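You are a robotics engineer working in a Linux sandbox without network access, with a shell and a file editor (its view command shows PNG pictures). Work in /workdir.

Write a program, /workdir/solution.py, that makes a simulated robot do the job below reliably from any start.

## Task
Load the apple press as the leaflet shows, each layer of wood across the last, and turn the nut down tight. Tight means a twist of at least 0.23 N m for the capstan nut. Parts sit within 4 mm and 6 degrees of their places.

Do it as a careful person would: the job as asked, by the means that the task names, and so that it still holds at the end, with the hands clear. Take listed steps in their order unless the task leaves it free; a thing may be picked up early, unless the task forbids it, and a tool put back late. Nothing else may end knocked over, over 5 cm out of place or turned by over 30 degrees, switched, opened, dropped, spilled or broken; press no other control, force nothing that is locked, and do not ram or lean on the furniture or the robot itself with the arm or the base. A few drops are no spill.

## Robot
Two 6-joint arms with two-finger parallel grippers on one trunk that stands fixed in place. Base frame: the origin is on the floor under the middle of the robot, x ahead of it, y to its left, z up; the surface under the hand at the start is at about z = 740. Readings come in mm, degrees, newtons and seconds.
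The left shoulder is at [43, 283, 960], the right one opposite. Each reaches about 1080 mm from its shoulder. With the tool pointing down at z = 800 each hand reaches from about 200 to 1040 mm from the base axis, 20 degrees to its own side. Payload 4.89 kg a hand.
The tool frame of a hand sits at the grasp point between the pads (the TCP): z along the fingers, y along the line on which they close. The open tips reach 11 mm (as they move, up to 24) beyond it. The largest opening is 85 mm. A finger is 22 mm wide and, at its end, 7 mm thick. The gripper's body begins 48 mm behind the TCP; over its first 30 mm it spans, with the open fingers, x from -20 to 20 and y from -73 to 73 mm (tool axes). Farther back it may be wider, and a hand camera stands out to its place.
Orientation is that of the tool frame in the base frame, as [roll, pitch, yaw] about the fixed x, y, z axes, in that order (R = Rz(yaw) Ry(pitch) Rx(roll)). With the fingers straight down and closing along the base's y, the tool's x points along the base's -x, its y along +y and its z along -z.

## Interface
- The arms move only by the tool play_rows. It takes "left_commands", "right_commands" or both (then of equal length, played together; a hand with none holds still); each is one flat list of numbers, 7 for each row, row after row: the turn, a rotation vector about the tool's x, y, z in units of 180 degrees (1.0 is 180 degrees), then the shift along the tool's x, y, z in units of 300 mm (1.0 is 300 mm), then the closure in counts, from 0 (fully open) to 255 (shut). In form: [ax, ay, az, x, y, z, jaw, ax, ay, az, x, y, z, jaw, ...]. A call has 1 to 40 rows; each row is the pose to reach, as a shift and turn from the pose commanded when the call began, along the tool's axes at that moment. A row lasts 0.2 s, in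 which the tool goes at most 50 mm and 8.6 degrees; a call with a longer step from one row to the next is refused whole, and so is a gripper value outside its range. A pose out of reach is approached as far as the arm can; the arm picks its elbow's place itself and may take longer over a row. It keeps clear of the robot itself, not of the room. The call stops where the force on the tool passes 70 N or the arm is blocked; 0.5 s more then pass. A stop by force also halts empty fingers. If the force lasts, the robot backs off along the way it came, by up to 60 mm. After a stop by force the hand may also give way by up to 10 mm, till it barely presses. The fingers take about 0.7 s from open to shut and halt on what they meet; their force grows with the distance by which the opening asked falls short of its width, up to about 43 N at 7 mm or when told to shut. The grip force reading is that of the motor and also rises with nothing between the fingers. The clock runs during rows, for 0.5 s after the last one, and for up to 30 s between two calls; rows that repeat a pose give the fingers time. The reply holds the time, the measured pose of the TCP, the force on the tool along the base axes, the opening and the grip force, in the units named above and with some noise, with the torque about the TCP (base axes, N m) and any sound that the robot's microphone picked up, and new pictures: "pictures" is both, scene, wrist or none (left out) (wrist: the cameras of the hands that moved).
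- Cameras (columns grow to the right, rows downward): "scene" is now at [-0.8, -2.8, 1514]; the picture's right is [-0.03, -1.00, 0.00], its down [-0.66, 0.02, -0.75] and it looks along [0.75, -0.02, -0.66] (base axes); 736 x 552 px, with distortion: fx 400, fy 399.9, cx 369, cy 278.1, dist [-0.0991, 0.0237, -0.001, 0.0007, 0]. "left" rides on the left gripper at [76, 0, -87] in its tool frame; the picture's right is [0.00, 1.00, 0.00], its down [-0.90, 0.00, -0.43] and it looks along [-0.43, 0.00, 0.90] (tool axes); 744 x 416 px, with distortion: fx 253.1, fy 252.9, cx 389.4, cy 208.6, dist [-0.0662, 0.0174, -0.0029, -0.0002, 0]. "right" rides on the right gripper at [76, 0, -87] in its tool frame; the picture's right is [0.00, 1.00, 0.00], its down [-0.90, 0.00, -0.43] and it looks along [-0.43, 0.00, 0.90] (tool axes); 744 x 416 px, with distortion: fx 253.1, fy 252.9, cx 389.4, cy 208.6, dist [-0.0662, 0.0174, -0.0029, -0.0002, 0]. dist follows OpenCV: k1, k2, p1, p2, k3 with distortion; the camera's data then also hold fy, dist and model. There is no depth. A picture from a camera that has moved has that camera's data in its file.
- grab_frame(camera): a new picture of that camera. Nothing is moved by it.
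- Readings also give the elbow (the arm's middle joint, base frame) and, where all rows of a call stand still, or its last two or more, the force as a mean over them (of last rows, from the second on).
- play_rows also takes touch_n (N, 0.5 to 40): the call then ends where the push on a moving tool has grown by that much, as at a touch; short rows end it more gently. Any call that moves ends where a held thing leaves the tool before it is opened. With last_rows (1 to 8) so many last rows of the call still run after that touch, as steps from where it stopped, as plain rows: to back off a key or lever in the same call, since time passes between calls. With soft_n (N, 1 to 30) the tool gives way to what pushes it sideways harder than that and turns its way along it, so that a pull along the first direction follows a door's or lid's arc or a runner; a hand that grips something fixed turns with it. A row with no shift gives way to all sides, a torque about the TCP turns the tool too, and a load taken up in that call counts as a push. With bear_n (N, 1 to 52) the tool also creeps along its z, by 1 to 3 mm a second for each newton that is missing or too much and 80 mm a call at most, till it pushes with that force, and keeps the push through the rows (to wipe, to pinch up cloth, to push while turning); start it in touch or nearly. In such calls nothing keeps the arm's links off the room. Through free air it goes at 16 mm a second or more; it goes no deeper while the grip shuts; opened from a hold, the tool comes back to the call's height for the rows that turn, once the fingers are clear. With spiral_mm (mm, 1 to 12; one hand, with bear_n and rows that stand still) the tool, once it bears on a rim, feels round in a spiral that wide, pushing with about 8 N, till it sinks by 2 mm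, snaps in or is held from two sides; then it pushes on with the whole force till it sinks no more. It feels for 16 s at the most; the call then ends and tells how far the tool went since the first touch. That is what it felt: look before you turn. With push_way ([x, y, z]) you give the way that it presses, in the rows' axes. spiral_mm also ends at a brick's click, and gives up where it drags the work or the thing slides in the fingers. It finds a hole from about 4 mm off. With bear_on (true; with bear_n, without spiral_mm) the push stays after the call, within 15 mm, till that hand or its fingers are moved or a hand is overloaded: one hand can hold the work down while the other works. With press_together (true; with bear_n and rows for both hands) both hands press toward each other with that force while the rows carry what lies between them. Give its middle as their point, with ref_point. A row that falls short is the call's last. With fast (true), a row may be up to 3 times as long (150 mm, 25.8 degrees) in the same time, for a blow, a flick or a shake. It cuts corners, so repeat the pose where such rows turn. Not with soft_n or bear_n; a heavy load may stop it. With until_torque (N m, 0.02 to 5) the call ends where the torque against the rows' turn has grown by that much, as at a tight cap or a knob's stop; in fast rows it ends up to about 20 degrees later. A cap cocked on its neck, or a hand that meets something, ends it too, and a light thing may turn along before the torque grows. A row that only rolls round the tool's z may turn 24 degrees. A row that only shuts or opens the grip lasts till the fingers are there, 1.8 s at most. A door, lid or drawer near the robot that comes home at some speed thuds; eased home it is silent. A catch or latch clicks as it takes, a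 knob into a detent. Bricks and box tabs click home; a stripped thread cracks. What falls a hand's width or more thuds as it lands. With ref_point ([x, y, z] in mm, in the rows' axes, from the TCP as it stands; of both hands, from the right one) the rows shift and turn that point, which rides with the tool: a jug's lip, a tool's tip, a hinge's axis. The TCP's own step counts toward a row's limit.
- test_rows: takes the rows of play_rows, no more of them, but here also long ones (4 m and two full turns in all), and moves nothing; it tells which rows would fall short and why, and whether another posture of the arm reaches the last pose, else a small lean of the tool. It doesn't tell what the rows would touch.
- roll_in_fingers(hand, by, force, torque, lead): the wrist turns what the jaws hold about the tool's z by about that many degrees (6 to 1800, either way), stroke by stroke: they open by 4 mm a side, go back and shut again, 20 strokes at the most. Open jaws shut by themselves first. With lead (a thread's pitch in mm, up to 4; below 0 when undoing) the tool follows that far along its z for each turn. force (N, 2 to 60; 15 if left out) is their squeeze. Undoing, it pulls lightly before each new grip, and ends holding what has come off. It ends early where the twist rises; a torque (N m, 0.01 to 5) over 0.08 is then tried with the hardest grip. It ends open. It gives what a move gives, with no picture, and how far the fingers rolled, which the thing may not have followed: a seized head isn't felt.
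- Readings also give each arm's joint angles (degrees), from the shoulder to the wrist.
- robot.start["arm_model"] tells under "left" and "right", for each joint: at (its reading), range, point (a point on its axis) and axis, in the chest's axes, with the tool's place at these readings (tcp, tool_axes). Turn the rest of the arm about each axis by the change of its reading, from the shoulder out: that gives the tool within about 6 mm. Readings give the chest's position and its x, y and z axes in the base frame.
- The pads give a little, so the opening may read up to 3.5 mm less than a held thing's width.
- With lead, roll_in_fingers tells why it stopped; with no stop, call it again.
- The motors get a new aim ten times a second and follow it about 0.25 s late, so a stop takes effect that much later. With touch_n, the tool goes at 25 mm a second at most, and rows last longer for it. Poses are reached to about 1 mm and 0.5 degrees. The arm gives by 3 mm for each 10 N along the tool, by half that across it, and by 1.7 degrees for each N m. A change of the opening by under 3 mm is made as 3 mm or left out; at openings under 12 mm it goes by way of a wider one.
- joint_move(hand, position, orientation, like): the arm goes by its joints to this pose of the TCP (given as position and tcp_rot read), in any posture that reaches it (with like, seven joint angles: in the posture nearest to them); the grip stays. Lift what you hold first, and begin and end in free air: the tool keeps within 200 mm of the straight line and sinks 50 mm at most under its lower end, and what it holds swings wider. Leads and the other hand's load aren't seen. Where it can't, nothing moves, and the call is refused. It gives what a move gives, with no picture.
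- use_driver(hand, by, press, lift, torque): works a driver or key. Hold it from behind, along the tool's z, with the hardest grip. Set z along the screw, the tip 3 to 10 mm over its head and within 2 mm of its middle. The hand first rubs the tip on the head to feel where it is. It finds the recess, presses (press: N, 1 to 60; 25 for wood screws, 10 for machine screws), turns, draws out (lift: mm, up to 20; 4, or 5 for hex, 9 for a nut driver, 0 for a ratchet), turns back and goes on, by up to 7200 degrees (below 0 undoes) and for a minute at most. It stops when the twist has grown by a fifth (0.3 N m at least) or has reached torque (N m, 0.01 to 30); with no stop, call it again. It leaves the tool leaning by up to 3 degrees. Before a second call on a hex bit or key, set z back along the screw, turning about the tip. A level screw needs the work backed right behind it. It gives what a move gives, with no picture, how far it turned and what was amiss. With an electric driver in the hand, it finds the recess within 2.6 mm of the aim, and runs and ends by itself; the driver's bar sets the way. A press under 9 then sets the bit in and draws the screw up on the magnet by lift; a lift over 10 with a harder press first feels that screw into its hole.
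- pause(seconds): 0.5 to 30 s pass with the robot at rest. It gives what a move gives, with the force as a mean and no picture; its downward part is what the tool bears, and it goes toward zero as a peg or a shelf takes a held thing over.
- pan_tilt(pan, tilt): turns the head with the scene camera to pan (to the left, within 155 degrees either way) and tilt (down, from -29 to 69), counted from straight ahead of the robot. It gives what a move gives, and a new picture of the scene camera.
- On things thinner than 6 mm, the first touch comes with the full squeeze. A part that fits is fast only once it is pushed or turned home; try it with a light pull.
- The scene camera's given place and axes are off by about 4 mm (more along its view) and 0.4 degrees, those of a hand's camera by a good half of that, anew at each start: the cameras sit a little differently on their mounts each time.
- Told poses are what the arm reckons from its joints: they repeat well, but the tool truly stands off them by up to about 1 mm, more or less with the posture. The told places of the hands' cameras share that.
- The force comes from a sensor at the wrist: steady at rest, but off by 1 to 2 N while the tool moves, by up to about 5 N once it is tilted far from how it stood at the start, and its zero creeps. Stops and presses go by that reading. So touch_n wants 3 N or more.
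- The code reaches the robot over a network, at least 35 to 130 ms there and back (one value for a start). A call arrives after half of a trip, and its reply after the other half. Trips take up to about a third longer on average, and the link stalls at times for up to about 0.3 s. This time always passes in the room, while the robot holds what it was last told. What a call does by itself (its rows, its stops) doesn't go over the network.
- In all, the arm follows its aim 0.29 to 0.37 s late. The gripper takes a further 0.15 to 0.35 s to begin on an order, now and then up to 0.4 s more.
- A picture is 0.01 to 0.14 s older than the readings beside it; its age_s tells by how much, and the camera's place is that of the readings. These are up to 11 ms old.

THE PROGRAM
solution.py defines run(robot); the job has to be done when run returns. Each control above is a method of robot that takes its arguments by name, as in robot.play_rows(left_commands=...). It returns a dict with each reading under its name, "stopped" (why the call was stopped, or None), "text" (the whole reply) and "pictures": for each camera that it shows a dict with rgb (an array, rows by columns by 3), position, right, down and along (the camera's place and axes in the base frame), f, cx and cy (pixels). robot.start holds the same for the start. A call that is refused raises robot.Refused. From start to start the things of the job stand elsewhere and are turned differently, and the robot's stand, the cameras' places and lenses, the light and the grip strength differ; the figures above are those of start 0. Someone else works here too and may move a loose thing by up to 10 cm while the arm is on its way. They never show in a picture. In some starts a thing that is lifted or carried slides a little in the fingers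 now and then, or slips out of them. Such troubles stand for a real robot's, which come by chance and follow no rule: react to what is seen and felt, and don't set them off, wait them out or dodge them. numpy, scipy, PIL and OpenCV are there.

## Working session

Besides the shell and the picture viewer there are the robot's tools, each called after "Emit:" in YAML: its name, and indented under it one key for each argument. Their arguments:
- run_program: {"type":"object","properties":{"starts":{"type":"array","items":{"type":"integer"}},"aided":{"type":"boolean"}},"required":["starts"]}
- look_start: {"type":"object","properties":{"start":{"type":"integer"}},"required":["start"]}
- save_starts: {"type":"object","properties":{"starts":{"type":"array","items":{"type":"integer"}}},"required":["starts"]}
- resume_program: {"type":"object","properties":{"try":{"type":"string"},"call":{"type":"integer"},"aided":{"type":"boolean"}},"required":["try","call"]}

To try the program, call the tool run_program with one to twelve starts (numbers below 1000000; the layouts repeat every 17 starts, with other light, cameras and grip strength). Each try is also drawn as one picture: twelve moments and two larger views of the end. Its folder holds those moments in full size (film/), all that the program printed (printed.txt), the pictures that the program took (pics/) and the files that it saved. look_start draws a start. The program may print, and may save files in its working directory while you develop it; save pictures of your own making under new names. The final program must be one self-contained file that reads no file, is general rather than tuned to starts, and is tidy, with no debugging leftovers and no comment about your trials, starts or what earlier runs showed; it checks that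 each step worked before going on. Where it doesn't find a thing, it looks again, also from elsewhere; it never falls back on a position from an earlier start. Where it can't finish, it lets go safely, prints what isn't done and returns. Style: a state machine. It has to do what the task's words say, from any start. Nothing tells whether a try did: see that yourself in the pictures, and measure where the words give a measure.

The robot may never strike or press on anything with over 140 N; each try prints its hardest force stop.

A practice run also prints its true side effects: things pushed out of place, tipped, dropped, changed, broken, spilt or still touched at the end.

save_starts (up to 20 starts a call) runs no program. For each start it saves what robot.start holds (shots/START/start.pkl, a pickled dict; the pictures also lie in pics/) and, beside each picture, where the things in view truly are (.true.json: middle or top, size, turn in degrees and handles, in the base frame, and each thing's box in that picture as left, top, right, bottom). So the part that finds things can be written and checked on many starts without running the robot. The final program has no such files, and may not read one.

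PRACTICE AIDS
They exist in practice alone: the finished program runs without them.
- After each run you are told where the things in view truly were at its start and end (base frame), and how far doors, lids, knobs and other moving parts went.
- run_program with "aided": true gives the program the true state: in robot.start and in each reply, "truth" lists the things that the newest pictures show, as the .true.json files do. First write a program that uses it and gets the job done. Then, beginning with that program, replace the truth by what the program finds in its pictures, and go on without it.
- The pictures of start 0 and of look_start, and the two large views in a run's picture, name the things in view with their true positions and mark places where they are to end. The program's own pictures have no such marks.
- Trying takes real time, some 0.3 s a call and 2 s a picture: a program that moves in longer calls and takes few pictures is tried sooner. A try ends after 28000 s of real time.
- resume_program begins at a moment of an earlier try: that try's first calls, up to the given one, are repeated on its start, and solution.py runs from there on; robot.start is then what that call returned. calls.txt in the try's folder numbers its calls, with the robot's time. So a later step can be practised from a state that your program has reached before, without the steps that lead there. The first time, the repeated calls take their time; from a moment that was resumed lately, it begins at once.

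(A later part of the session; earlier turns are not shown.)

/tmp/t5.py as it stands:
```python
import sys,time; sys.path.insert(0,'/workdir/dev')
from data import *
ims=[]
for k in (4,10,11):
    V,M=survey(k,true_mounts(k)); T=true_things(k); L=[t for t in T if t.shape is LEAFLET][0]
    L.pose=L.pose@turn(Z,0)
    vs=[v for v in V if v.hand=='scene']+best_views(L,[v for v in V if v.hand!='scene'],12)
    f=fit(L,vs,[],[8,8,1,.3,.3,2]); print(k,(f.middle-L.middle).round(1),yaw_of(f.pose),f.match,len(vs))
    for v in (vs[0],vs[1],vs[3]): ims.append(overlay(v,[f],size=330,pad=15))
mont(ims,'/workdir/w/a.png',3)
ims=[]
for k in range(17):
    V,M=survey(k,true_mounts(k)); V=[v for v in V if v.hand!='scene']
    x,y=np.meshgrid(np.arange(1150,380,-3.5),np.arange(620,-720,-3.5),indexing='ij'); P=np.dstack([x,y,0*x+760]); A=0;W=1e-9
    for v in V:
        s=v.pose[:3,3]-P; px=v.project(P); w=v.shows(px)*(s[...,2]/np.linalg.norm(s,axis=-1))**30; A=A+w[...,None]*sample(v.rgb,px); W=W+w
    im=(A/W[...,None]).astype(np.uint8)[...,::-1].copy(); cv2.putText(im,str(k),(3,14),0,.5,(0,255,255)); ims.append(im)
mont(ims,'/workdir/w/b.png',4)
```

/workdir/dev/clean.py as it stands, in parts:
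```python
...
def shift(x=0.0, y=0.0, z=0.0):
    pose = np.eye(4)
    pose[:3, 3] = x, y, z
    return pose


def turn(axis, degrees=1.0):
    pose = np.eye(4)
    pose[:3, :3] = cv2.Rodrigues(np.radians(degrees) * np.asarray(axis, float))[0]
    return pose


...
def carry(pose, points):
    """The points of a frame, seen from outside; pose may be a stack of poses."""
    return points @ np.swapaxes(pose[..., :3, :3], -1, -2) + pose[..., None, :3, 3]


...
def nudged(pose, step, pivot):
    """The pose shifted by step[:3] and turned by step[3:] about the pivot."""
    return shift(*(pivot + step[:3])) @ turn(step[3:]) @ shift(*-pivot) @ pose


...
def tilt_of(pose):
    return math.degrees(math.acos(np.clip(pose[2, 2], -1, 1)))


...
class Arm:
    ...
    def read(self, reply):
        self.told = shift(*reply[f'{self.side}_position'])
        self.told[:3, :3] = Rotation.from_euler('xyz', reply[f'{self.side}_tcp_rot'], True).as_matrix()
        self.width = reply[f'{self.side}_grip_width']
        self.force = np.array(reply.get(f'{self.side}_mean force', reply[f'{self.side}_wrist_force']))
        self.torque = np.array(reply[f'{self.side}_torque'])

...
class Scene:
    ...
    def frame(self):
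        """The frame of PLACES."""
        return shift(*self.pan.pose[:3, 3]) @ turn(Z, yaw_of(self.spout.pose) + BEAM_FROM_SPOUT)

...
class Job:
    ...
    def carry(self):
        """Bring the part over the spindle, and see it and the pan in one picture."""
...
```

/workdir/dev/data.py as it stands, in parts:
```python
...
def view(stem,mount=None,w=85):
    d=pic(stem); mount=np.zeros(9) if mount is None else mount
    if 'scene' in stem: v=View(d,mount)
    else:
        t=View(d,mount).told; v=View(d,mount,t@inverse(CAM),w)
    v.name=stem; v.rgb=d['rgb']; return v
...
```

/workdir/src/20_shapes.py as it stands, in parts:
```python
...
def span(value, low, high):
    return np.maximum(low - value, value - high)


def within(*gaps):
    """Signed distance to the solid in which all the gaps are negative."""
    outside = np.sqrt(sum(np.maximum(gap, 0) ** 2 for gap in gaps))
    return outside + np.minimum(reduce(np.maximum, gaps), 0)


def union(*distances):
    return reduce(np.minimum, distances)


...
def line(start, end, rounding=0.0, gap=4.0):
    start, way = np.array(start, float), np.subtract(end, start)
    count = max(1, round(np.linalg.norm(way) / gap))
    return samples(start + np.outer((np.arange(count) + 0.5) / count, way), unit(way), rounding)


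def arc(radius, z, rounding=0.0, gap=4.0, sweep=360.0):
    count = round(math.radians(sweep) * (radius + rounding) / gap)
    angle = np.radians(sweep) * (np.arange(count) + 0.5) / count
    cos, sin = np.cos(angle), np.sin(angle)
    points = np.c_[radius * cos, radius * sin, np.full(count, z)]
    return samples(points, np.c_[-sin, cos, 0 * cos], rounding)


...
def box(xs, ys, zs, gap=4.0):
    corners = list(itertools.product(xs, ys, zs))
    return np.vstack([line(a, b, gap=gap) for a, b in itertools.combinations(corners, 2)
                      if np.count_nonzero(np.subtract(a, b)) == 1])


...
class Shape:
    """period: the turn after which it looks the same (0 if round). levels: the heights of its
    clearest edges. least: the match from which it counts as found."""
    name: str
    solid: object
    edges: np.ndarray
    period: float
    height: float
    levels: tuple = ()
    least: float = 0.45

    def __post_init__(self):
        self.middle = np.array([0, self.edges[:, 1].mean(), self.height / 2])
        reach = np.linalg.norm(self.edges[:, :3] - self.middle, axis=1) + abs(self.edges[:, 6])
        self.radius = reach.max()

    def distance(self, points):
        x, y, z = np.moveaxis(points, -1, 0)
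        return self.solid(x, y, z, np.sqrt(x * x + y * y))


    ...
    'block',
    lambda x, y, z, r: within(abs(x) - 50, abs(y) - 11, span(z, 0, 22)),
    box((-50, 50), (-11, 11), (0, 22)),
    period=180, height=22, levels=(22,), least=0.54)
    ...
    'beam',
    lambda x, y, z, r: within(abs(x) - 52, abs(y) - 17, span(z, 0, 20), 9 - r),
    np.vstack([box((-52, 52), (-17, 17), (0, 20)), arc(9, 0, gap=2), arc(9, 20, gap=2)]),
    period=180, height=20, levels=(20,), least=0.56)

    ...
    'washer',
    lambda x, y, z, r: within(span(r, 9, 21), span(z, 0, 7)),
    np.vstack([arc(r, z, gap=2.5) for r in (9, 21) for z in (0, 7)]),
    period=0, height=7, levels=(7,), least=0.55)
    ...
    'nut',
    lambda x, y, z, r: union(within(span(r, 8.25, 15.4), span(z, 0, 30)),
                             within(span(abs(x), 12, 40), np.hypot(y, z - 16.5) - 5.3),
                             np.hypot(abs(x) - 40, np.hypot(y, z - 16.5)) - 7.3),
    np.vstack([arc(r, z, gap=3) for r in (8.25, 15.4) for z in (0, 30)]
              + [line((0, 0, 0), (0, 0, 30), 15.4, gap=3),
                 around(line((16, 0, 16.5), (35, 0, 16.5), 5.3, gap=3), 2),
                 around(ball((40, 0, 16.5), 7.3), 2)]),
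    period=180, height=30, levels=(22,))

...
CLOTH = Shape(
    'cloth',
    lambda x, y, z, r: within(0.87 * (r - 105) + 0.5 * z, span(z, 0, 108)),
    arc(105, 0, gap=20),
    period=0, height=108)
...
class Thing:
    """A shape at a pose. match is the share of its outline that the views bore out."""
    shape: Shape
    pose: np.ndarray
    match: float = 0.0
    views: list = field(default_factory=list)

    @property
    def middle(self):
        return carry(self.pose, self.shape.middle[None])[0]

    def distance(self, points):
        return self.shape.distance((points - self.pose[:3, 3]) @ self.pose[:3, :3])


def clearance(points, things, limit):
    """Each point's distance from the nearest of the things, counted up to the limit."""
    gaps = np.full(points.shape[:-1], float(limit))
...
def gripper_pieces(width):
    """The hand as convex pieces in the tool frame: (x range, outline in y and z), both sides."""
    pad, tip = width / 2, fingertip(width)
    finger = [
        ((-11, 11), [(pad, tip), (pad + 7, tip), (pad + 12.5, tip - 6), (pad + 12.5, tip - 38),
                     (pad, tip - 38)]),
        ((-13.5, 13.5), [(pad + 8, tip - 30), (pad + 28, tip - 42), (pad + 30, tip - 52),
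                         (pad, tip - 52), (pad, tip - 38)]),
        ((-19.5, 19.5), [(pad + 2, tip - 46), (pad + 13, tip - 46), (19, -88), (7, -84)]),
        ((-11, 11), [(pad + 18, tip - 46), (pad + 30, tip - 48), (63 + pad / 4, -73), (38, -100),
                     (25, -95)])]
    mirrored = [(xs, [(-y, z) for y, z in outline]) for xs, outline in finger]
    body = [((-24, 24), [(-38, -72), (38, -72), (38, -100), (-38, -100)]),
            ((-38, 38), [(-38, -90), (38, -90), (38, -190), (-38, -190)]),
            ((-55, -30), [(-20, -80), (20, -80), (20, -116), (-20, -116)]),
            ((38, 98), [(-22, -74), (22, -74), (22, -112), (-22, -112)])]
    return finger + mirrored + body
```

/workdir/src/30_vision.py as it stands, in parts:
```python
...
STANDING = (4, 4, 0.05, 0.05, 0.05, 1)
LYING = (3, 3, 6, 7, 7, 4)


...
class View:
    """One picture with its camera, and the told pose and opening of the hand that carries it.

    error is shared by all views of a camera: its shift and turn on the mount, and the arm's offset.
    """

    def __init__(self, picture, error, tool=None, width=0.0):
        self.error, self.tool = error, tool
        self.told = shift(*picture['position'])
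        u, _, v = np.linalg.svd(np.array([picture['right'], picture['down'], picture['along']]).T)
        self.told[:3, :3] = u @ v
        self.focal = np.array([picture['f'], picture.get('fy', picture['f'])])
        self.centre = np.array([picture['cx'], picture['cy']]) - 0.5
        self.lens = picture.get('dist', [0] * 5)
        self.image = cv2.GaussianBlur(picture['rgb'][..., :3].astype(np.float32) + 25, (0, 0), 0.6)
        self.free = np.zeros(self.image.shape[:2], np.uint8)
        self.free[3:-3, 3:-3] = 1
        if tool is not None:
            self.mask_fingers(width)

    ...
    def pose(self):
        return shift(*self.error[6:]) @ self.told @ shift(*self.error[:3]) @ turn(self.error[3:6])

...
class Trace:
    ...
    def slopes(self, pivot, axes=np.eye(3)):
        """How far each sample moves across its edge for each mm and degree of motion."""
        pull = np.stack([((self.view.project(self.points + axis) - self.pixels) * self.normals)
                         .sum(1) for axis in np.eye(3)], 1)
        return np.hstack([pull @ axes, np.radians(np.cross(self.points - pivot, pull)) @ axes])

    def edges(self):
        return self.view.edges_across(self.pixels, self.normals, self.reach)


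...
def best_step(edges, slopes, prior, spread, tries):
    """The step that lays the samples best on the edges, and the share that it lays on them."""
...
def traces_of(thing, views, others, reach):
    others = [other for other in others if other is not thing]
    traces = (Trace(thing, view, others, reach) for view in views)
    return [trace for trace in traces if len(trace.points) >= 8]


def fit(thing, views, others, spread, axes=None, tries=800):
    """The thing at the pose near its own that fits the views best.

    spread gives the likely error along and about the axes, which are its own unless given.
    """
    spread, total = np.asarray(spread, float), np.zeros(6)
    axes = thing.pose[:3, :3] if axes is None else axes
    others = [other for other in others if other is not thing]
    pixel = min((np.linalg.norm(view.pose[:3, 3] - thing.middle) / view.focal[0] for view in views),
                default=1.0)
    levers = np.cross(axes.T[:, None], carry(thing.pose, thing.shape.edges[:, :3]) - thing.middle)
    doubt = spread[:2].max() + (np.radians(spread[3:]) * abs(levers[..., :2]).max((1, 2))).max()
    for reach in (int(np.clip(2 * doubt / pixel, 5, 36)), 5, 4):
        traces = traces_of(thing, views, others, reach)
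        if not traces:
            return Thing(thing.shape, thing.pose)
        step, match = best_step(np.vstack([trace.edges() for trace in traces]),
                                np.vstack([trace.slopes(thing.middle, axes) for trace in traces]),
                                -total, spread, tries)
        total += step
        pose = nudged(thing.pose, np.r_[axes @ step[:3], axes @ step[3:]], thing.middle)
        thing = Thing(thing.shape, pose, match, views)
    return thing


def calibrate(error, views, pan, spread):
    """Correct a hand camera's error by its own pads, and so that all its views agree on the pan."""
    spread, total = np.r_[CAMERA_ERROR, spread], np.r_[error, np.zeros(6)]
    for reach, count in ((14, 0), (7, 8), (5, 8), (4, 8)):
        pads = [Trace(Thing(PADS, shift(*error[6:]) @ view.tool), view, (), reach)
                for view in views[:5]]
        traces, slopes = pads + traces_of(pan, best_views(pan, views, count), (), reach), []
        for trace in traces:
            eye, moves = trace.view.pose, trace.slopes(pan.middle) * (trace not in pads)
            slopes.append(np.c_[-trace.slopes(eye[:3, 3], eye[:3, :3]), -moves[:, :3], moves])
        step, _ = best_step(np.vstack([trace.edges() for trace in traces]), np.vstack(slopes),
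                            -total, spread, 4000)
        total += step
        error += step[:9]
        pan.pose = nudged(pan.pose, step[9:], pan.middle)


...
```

```bash
cd /workdir && cat w/t5.py; ls runs/016_start17/pics | head -12 | tr '\n' ' '; cat dev/plantest.py dev/survtest.py dev/snap.py dev/build.py; for r in 17 23 27 33; do grep -n "left the tool" runs/016_start$r/log.txt | cut -c1-120; done
```

```text
import sys; sys.path.insert(0,'/workdir/dev')
from closeups import *
C=[c for r in (17,23,27,33) for c in closeups(f'016_start{r}')]
def mk(sh,edges): return Shape(sh.name,sh.solid,edges,sh.period,sh.height)
def test(sh,variants):
    cs=[c for c in C if c['shape'] is sh and c['caller'] in('approach','measure_load','grip_nut','check') and c['tilt']<=2 and c['match']>0.45 and abs(c['dyaw'])<8 and np.linalg.norm(c['err'])<7]
    vs=[view(c['stem'],c['M'],c['w']) for c in cs]
    print(sh.name,len(cs))
    for name,e in variants:
        s2=mk(sh,e); res={}
        for c,v in zip(cs,vs):
            t=Thing(s2,shift(*c['pos']-c['err'])@turn(Z,c['yaw']-c['dyaw']))
            a=fit(t,[v],[],(1.5,1.5,0.02,0.5,0.5,1)); b=fit(a,[v],[],(6,6,6,0.5,0.5,1),tries=1)
            res.setdefault(c['caller'][:5],[]).append((a.match,b.middle[2]-t.middle[2]))
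        print('  ',name,{k:(len(r),np.mean(r,0).round(2).tolist(),np.std(r,0)[1].round(1).item()) for k,r in res.items()})
test(BLOCK,[(i,box((-50+i,50-i),(-11+i,11-i),(i,22-i))) for i in (0,0.15,0.3,0.45)])
test(BEAM,[(i,np.vstack([box((-52+i,52-i),(-17+i,17-i),(i,20-i)),arc(9,0,gap=2),arc(9,20,gap=2)])) for i in (0,0.2,0.4)])
test(WASHER,[((a,b),np.vstack([arc(r,z,gap=2.5) for r in (a,b) for z in (0,7)])) for a,b in ((9,21),(9,20.6),(8.6,20.6),(8.6,21),(9,20.3),(8.6,20.3))])
def nut(a,b,z=16.5): return np.vstack([arc(r, zz, gap=3) for r in (a,b) for zz in (0, 30)]+ [line((0, 0, 0), (0, 0, 30), b, gap=3),around(line((16, 0, z), (35, 0, z), 5.3, gap=3), 2),around(ball((40, 0, z), 7.3), 2)])
test(NUT,[((a,b),nut(a,b)) for a,b in ((8.25,15.4),(8.25,15),(8,15),(8,14.7))])
000_left.json 000_left.png 000_right.json 000_right.png 000_scene.json 000_scene.png 006_scene.json 006_scene.png 008_left.json 008_left.png 010_left.json 010_left.png import sys,time,io,contextlib; sys.path.insert(0,'/workdir/dev')
from data import *
def job_for(k):
    r=FakeRobot(k); J=Job(r); W=world(k); s=J.scene
    s.pan=W[0]; s.spout=[t for t in W if t.shape is SPOUT][0]
    s.loose=[t for t in W if t.shape in SEARCH_ORDER]; s.fixtures=[t for t in W if t.shape in(SLATE,RAILS,LEAFLET,CLOTH)]
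    for a in J.arms: a.told=a.home.copy()
    def play(a):
        def f(poses,**o):
            poses=list(poses)
            if poses:
                if not a.can_follow(poses): J.notes.append('UNREACH')
                a.told=poses[-1].copy(); J.rows+=len(poses)
            a.width=J.transfer.grip.width if (a.opening==0 and J.transfer) else a.opening
            return False
        return f
    for a in J.arms: a.play=play(a); a.look=lambda:None
    J.notes=[]; J.rows=0
    return J
if __name__=='__main__':
  for k in map(int,sys.argv[1:]):
    J=job_for(k); s=J.scene; out=J.notes; t0=time.time()
    try:
      with contextlib.redirect_stdout(io.StringIO()):
        while J.choose() is State.APPROACH:
            p=J.transfer; g=p.grip; sh=p.thing.shape; arm=p.arm
            out.append('%s%s:%s%.0f(%.0f,%.0f%s)'%('VIA' if J.place is None else '',sh.name[:4],p.arm.side[0],p.cost,180-tilt_of(g.pose),g.opening-g.width,',a%d'%g.askew if g.askew else ''))
            hover=backed(p.thing.pose@g.pose,STANDOFF)
            if np.isfinite(arm.strain(hover)) and crowding(arm,[hover],OPEN,s.things)<1: J.travel(arm,hover)
            else: J.look_at(p.thing.middle,220,arms=[arm])
            J.feel_for_ground=lambda *a:None
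            J.grasp()
            if J.place is None:
                J.put_down=lambda:(J.arm.move(raised(J.arm.pose,-50)),J.let_go())
                J.set_aside(); continue
            hv=J.hover()
            J.travel(arm,shift(*(J.load.shape.radius+30)*arm.homeward(hv))@hv)
            arm.move(hv); arm.move(J.aim()); J.release(); p.thing.pose=p.thing.pose@inverse(g.aside)
            J.look_at(s.pan.middle+60*Z,230,arms=[arm])
        n=0; tot=0
        while tot<2160 and n<40:
            nut=J.nut
            arm,g,an=plan_stroke(J.arms,nut,s.things,335)
            J.travel(arm,backed(nut.pose@g.pose,WITHDRAW+4),g.opening); arm.move(nut.pose@g.pose); arm.grip(0)
            J.turn_nut(an); J.let_go(); tot+=an; n+=1
        out.append('strokes %d'%n)
        J.tight=True; J.finish()
    except Setback as e: out.append('SETBACK '+str(e))
    print(k,' '.join(out),'rows',J.rows,round(time.time()-t0),flush=True)
import sys,time; sys.path.insert(0,'/workdir/dev')
from data import *
for k in map(int,sys.argv[1:]):
    t0=time.process_time()
    V,M=survey(k)
    print(k,[ (os.path.basename(v.name)) for v in V] if k==0 else '')
    over=[v for v in V if v.hand=='scene'][-1]
    views=[v for v in V if v.hand!='scene' and not os.path.basename(v.name).startswith('012')]
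    sc=Scene()
    pan=find_pan(views)
    for h,sp in zip(('left','right'),(STANDING,FIXED)):
        calibrate(M[h],[v for v in views if v.hand==h],pan,sp)
    sc.find_press(views); sc.review_stack(views); sc.find_parts(views); sc.find_fixtures(over,views)
    T=true_things(k); out=[]
    tp=[t for t in T if t.shape is PAN][0]
    out.append('pan %s sp %.1f m%.2f'%(np.round((sc.pan.pose-tp.pose)[:3,3],1),wrapped(yaw_of(sc.spout.pose)-yaw_of(tp.pose)),sc.spout.match))
    worst=0
    for t in T:
        if t.shape is PAN: continue
        c=[x for x in sc.things if x.shape is t.shape]
        if not c: out.append('MISSING '+t.shape.name); continue
        x=min(c,key=lambda x:np.linalg.norm(x.middle-t.middle)); e=np.linalg.norm(x.middle-t.middle)
        if e>2.5: out.append('%s err %.1f m%.2f'%(t.shape.name,e,x.match))
    out.append(str([t.shape.name[:4] for t in sc.fixtures]))
    out.append('minm %.2f'%min(t.match for t in sc.loose))
    print(k,'; '.join(out),'cpu',round(time.process_time()-t0),flush=True)
    pickle.dump([(t.shape.name,t.pose,t.match) for t in sc.things],open('/workdir/dev/world%d.pkl'%k,'wb'))
import sys, os, glob, pickle
sys.path.insert(0,'/workdir/dev')
from data import *
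import clean, types
def load_state(path, k=0):
    """Job restored from a tracer snapshot (offline, no robot)."""
    shapes={v.name:v for v in vars(clean).values() if isinstance(v,Shape)}
    robot=FakeRobot(k)
    class U(pickle.Unpickler):
        def persistent_load(s,key):
            return {'shape':lambda:shapes[key[1]],'view':lambda:None,'place':lambda:PLACES[key[1]],'robot':lambda:robot,'state':lambda:key[1]}[key[0]]()
    fields,state=U(open(path,'rb')).load(); seen={}
    def conv(o):
        if id(o) in seen: return seen[id(o)]
        if hasattr(o,'_cls'):
            new=seen[id(o)]=object.__new__(getattr(clean,o._cls))
            if o._cls=='Arm': vars(new).update(vars(Arm(robot,o.side)))
            for kk,v in vars(o).items():
                if kk!='_cls': setattr(new,kk,[] if kk=='views' else conv(v))
            return new
        if isinstance(o,list): return [conv(x) for x in o]
        if isinstance(o,tuple): return tuple(conv(x) for x in o)
        if isinstance(o,dict): return {kk:conv(x) for kk,x in o.items()}
        return o
    job=Job(robot); vars(job).update(conv(fields)); return job
def run_view(run, call, job, w=85):
    """The picture taken by that call."""
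    import re
    log=open(f'/workdir/runs/{run}/log.txt').read()
    calls=[(int(m.group(1)),m.group(2)) for m in re.finditer(r"#(\d+) t\d+ grab  \{'camera': '(\w+)'",log)]
    fs=[f for f in sorted(glob.glob(f'/workdir/runs/{run}/pics/*.png')) if not os.path.basename(f).startswith('000') and 'scene' not in f]
    i=[c for c,_ in calls].index(call); side=calls[i][1]
    assert side in fs[i]
    return view(fs[i], [a for a in job.arms if a.side==side][0].error, w)
import glob, sys
text='\n\n'.join(open(f).read().rstrip('\n')+'\n' for f in sorted(glob.glob('/workdir/src/*.py')))
open('/workdir/dev/clean.py','w').write(text)
if 'debug' in sys.argv: text+=open('/workdir/dev/tracer.py').read()
open('/workdir/solution.py','w').write(text)
536:  #271 t546 play 20  r [697.1, -352.5, 888.4] [179.2, -2.7, -165.0] w0.0 F[-0.1, -0.3, -0.5] T[0.03, -0.01, 0.01] !!
537:** SETBACK stopped in row 4 (right hand): the held thing left the tool; the commanded pose is now the measured one
432:  #230 t448 play 13  r [859.6, -252.1, 908.5] [178.7, 11.5, -178.1] w0.0 F[-0.7, -0.4, 0.7] T[0.03, -0.1, -0.01] !! 
433:** SETBACK stopped in row 5 (right hand): the held thing left the tool; the commanded pose is now the measured one
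432:  #231 t462 play 17  r [936.5, -285.6, 960.9] [-175.4, -29.8, 74.8] w0.0 F[-0.3, 0.7, -1.1] T[0.01, -0.01, -0.02] !!
433:** SETBACK stopped in row 7 (right hand): the held thing left the tool; the commanded pose is now the measured one
```

```bash
cd /workdir && cp -r src w/src_v2 && python3 - <<'E'
import re
def sub(path, old, new, count=1):
    s=open(path).read(); assert s.count(old)>=1, (path, old[:60]); open(path,'w').write(s.replace(old,new,count))
p='src/20_shapes.py'
sub(p,'''    """period: the turn after which it looks the same (0 if round). levels: the heights of its
    clearest edges. least: the match from which it counts as found."""''','''    """period: the turn after which it looks the same (0 if round). levels: the heights of its
    clearest edges. least: the match from which it counts as found. on_side: its pose, if it has
    one, when it has toppled over."""''')
sub(p,'''    least: float = 0.45
''','''    least: float = 0.45
    on_side: object = None
''')
sub(p,'''    lambda x, y, z, r: within(abs(x) - 50, abs(y) - 11, span(z, 0, 22)),
    box((-50, 50), (-11, 11), (0, 22)),''','''    lambda x, y, z, r: within(abs(x) - 49.8, abs(y) - 10.8, span(z, 0.2, 21.8)),
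    box((-49.8, 49.8), (-10.8, 10.8), (0.2, 21.8)),''')
sub(p,'''    lambda x, y, z, r: within(abs(x) - 52, abs(y) - 17, span(z, 0, 20), 9 - r),
    np.vstack([box((-52, 52), (-17, 17), (0, 20)), arc(9, 0, gap=2), arc(9, 20, gap=2)]),
    period=180, height=20, levels=(20,), least=0.56)''','''    lambda x, y, z, r: within(abs(x) - 51.85, abs(y) - 16.85, span(z, 0.15, 19.85), 9 - r),
    np.vstack([box((-51.85, 51.85), (-16.85, 16.85), (0.15, 19.85))]
              + [arc(9, z, gap=2) for z in (0.15, 19.85)]),
    period=180, height=20, levels=(20,), least=0.56, on_side=shift(0, 10, 17) @ turn(X, 90))''')
sub(p,'''within(span(r, 9, 21), span(z, 0, 7)),
    np.vstack([arc(r, z, gap=2.5) for r in (9, 21) for z in (0, 7)]),''','''within(span(r, 9, 20.65), span(z, 0, 7)),
    np.vstack([arc(r, z, gap=2.5) for r in (9, 20.65) for z in (0, 7)]),''')
sub(p,'union(within(span(r, 8.25, 15.4), span(z, 0, 30)),','union(within(span(r, 8, 14.8), span(z, 0, 30)),')
sub(p,'''for r in (8.25, 15.4) for z in (0, 30)]
              + [line((0, 0, 0), (0, 0, 30), 15.4, gap=3),''','''for r in (8, 14.8) for z in (0, 30)]
              + [line((0, 0, 0), (0, 0, 30), 14.8, gap=3),''')
sub(p,"period=180, height=30, levels=(22,))","period=180, height=30, levels=(22,), on_side=shift(0, 15, 15) @ turn(X, 90))")
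sub(p,"(pad + 28, tip - 42), (pad + 30, tip - 52),","(pad + 30, tip - 42), (pad + 32, tip - 52),")
sub(p,"(pad + 30, tip - 48), (63 + pad / 4, -73)","(pad + 32, tip - 48), (64 + pad / 4, -73)")
sub(p,'''    def distance(self, points):
        return self.shape.distance((points''','''    @property
    def points(self):
        return carry(self.pose, self.shape.edges[:, :3])

    @property
    def toppled(self):
        return self.shape.on_side is not None and tilt_of(self.pose) > 55

    def distance(self, points):
        return self.shape.distance((points''')

p='src/30_vision.py'
sub(p,'''LYING = (3, 3, 6, 7, 7, 4)
''','''LEVEL = (2.5, 2.5, 0.3, 0.2, 0.2, 3)
LYING = (3, 3, 6, 7, 7, 4)
TUMBLED = (4, 4, 9, 14, 14, 5)
''')
sub(p,'''    error is shared by all views of a camera: its shift and turn on the mount, and the arm's offset.
''','''    error is shared by all views of a camera: its shift and turn on the mount, and the arm's
    offset. drift is what the arm's posture adds to that offset in this view alone.
''')
sub(p,"self.error, self.tool = error, tool\n","self.error, self.tool, self.drift = error, tool, np.zeros(3)\n")
sub(p,"        return shift(*self.error[6:]) @ self.told @ shift(*self.error[:3]) @ turn(self.error[3:6])",
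"""        mount = shift(*self.error[:3]) @ turn(self.error[3:6])
        return shift(*self.error[6:] + self.drift) @ self.told @ mount""")
sub(p,"    others = [other for other in others if other is not thing]\n    traces =","    others = [other for other in others if other is not thing and other.shape is not CLOTH]\n    traces =")
s=open(p).read(); a=s.index('def fit('); b=s.index('def calibrate(')
s=s[:a]+'''def fit(thing, views, others, spread, frame=None, tries=800):
    """The thing at the pose near its own that fits the views best.

    spread gives the likely error along and about the axes of the frame, or else of the thing.
    """
    spread, total = np.asarray(spread, float), np.zeros(6)
    axes = (thing.pose if frame is None else frame)[:3, :3]
    pivot = thing.middle if frame is None else frame[:3, 3]
    others = [other for other in others if other is not thing]
    pixel = min((np.linalg.norm(view.pose[:3, 3] - thing.middle) / view.focal[0] for view in views),
                default=1.0)
    levers = np.cross(axes.T[:, None], thing.points - pivot) * (1, 1, 0.5)
    doubt = max(spread[:3] * (1, 1, 0.5)) + max(np.radians(spread[3:]) * abs(levers).max((1, 2)))
    for reach in (int(np.clip(2 * doubt / pixel, 5, 36)), 5, 4):
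        traces = traces_of(thing, views, others, reach)
        if not traces:
            return Thing(thing.shape, thing.pose)
        step, match = best_step(np.vstack([trace.edges() for trace in traces]),
                                np.vstack([trace.slopes(pivot, axes) for trace in traces]),
                                -total, spread, tries)
        pose = nudged(thing.pose, np.r_[axes @ step[:3], axes @ step[3:]], pivot)
        thing, total, pivot = Thing(thing.shape, pose, match, views), total + step, pivot + axes @ step[:3]
    return thing


'''+s[b:]
open(p,'w').write(s)
E
cat dev/closeups.py
```

```text
"""close-up views of runs, with the logged fit and the truth"""
import sys,re; sys.path.insert(0,'/workdir/dev')
from data import *
def closeups(run):
    d=f'/workdir/runs/{run}/'; L=open(d+'log.txt').read().split('\n')
    mounts=eval([l for l in L if 'mounts' in l][0].split('mounts')[1]); M={'left':np.array(mounts[0]),'right':np.array(mounts[1])}
    P={}; cam={}; pics=[(f[:-5],np.array(json.load(open(f))['position'])) for f in sorted(glob.glob(d+'pics/*.json')) if 'true' not in f and 'scene' not in f]
    n=0; pid=0; out=[]; w={'l':85,'r':85}; stem=None; seen=set()
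    for l in L:
        m=re.match(r'\s+#(\d+) t\d+ (\w+)',l)
        if m:
            n=int(m.group(1)); q=re.search(r' ([lr]) \[.*? w([\d.]+)',l)
            if q:
                w[q.group(1)]=float(q.group(2)); a,b=re.search(r' [lr] (\[.*?\]) (\[.*?\])',l).groups(); T=shift(*eval(a)); T[:3,:3]=Rotation.from_euler('xyz',eval(b),True).as_matrix(); P[q.group(1)]=T
            if m.group(2)=='grab': 
                hand='left' if 'left' in l else 'right'; g=n; cam.setdefault(hand,inverse(P[hand[0]])@np.r_[[p for f,p in pics if f.endswith(hand) and '/000_' not in f][0],1]); c=(P[hand[0]]@cam[hand])[:3]
                near=[(np.linalg.norm(c-p),f) for f,p in pics if f.endswith(hand)]; near.sort(); stem=near[0][1] if near[0][0]<1.6 and near[1][0]>1.6 else None
        m=re.search(r'fit\[(\w+)\] (.*) n1 m([\d.]+) moved \[.*?\] (\[.*?\]) yaw ([-\d.]+) tilt ([\d.]+) \| ERR (\[.*?\]) dyaw ([-\d.]+) true tilt ([\d.]+)',l)
        if m and stem and (g,m.group(2),m.group(1)) not in seen:
            seen.add((g,m.group(2),m.group(1)))
            out.append(dict(stem=stem,run=run,call=g,hand=hand,w=w[hand[0]],caller=m.group(1),shape=SHAPES[m.group(2)],match=float(m.group(3)),pos=np.array(eval(m.group(4))),yaw=float(m.group(5)),err=np.array(eval(m.group(7))),dyaw=float(m.group(8)),tilt=float(m.group(9)),M=M[hand]))
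    return out
```

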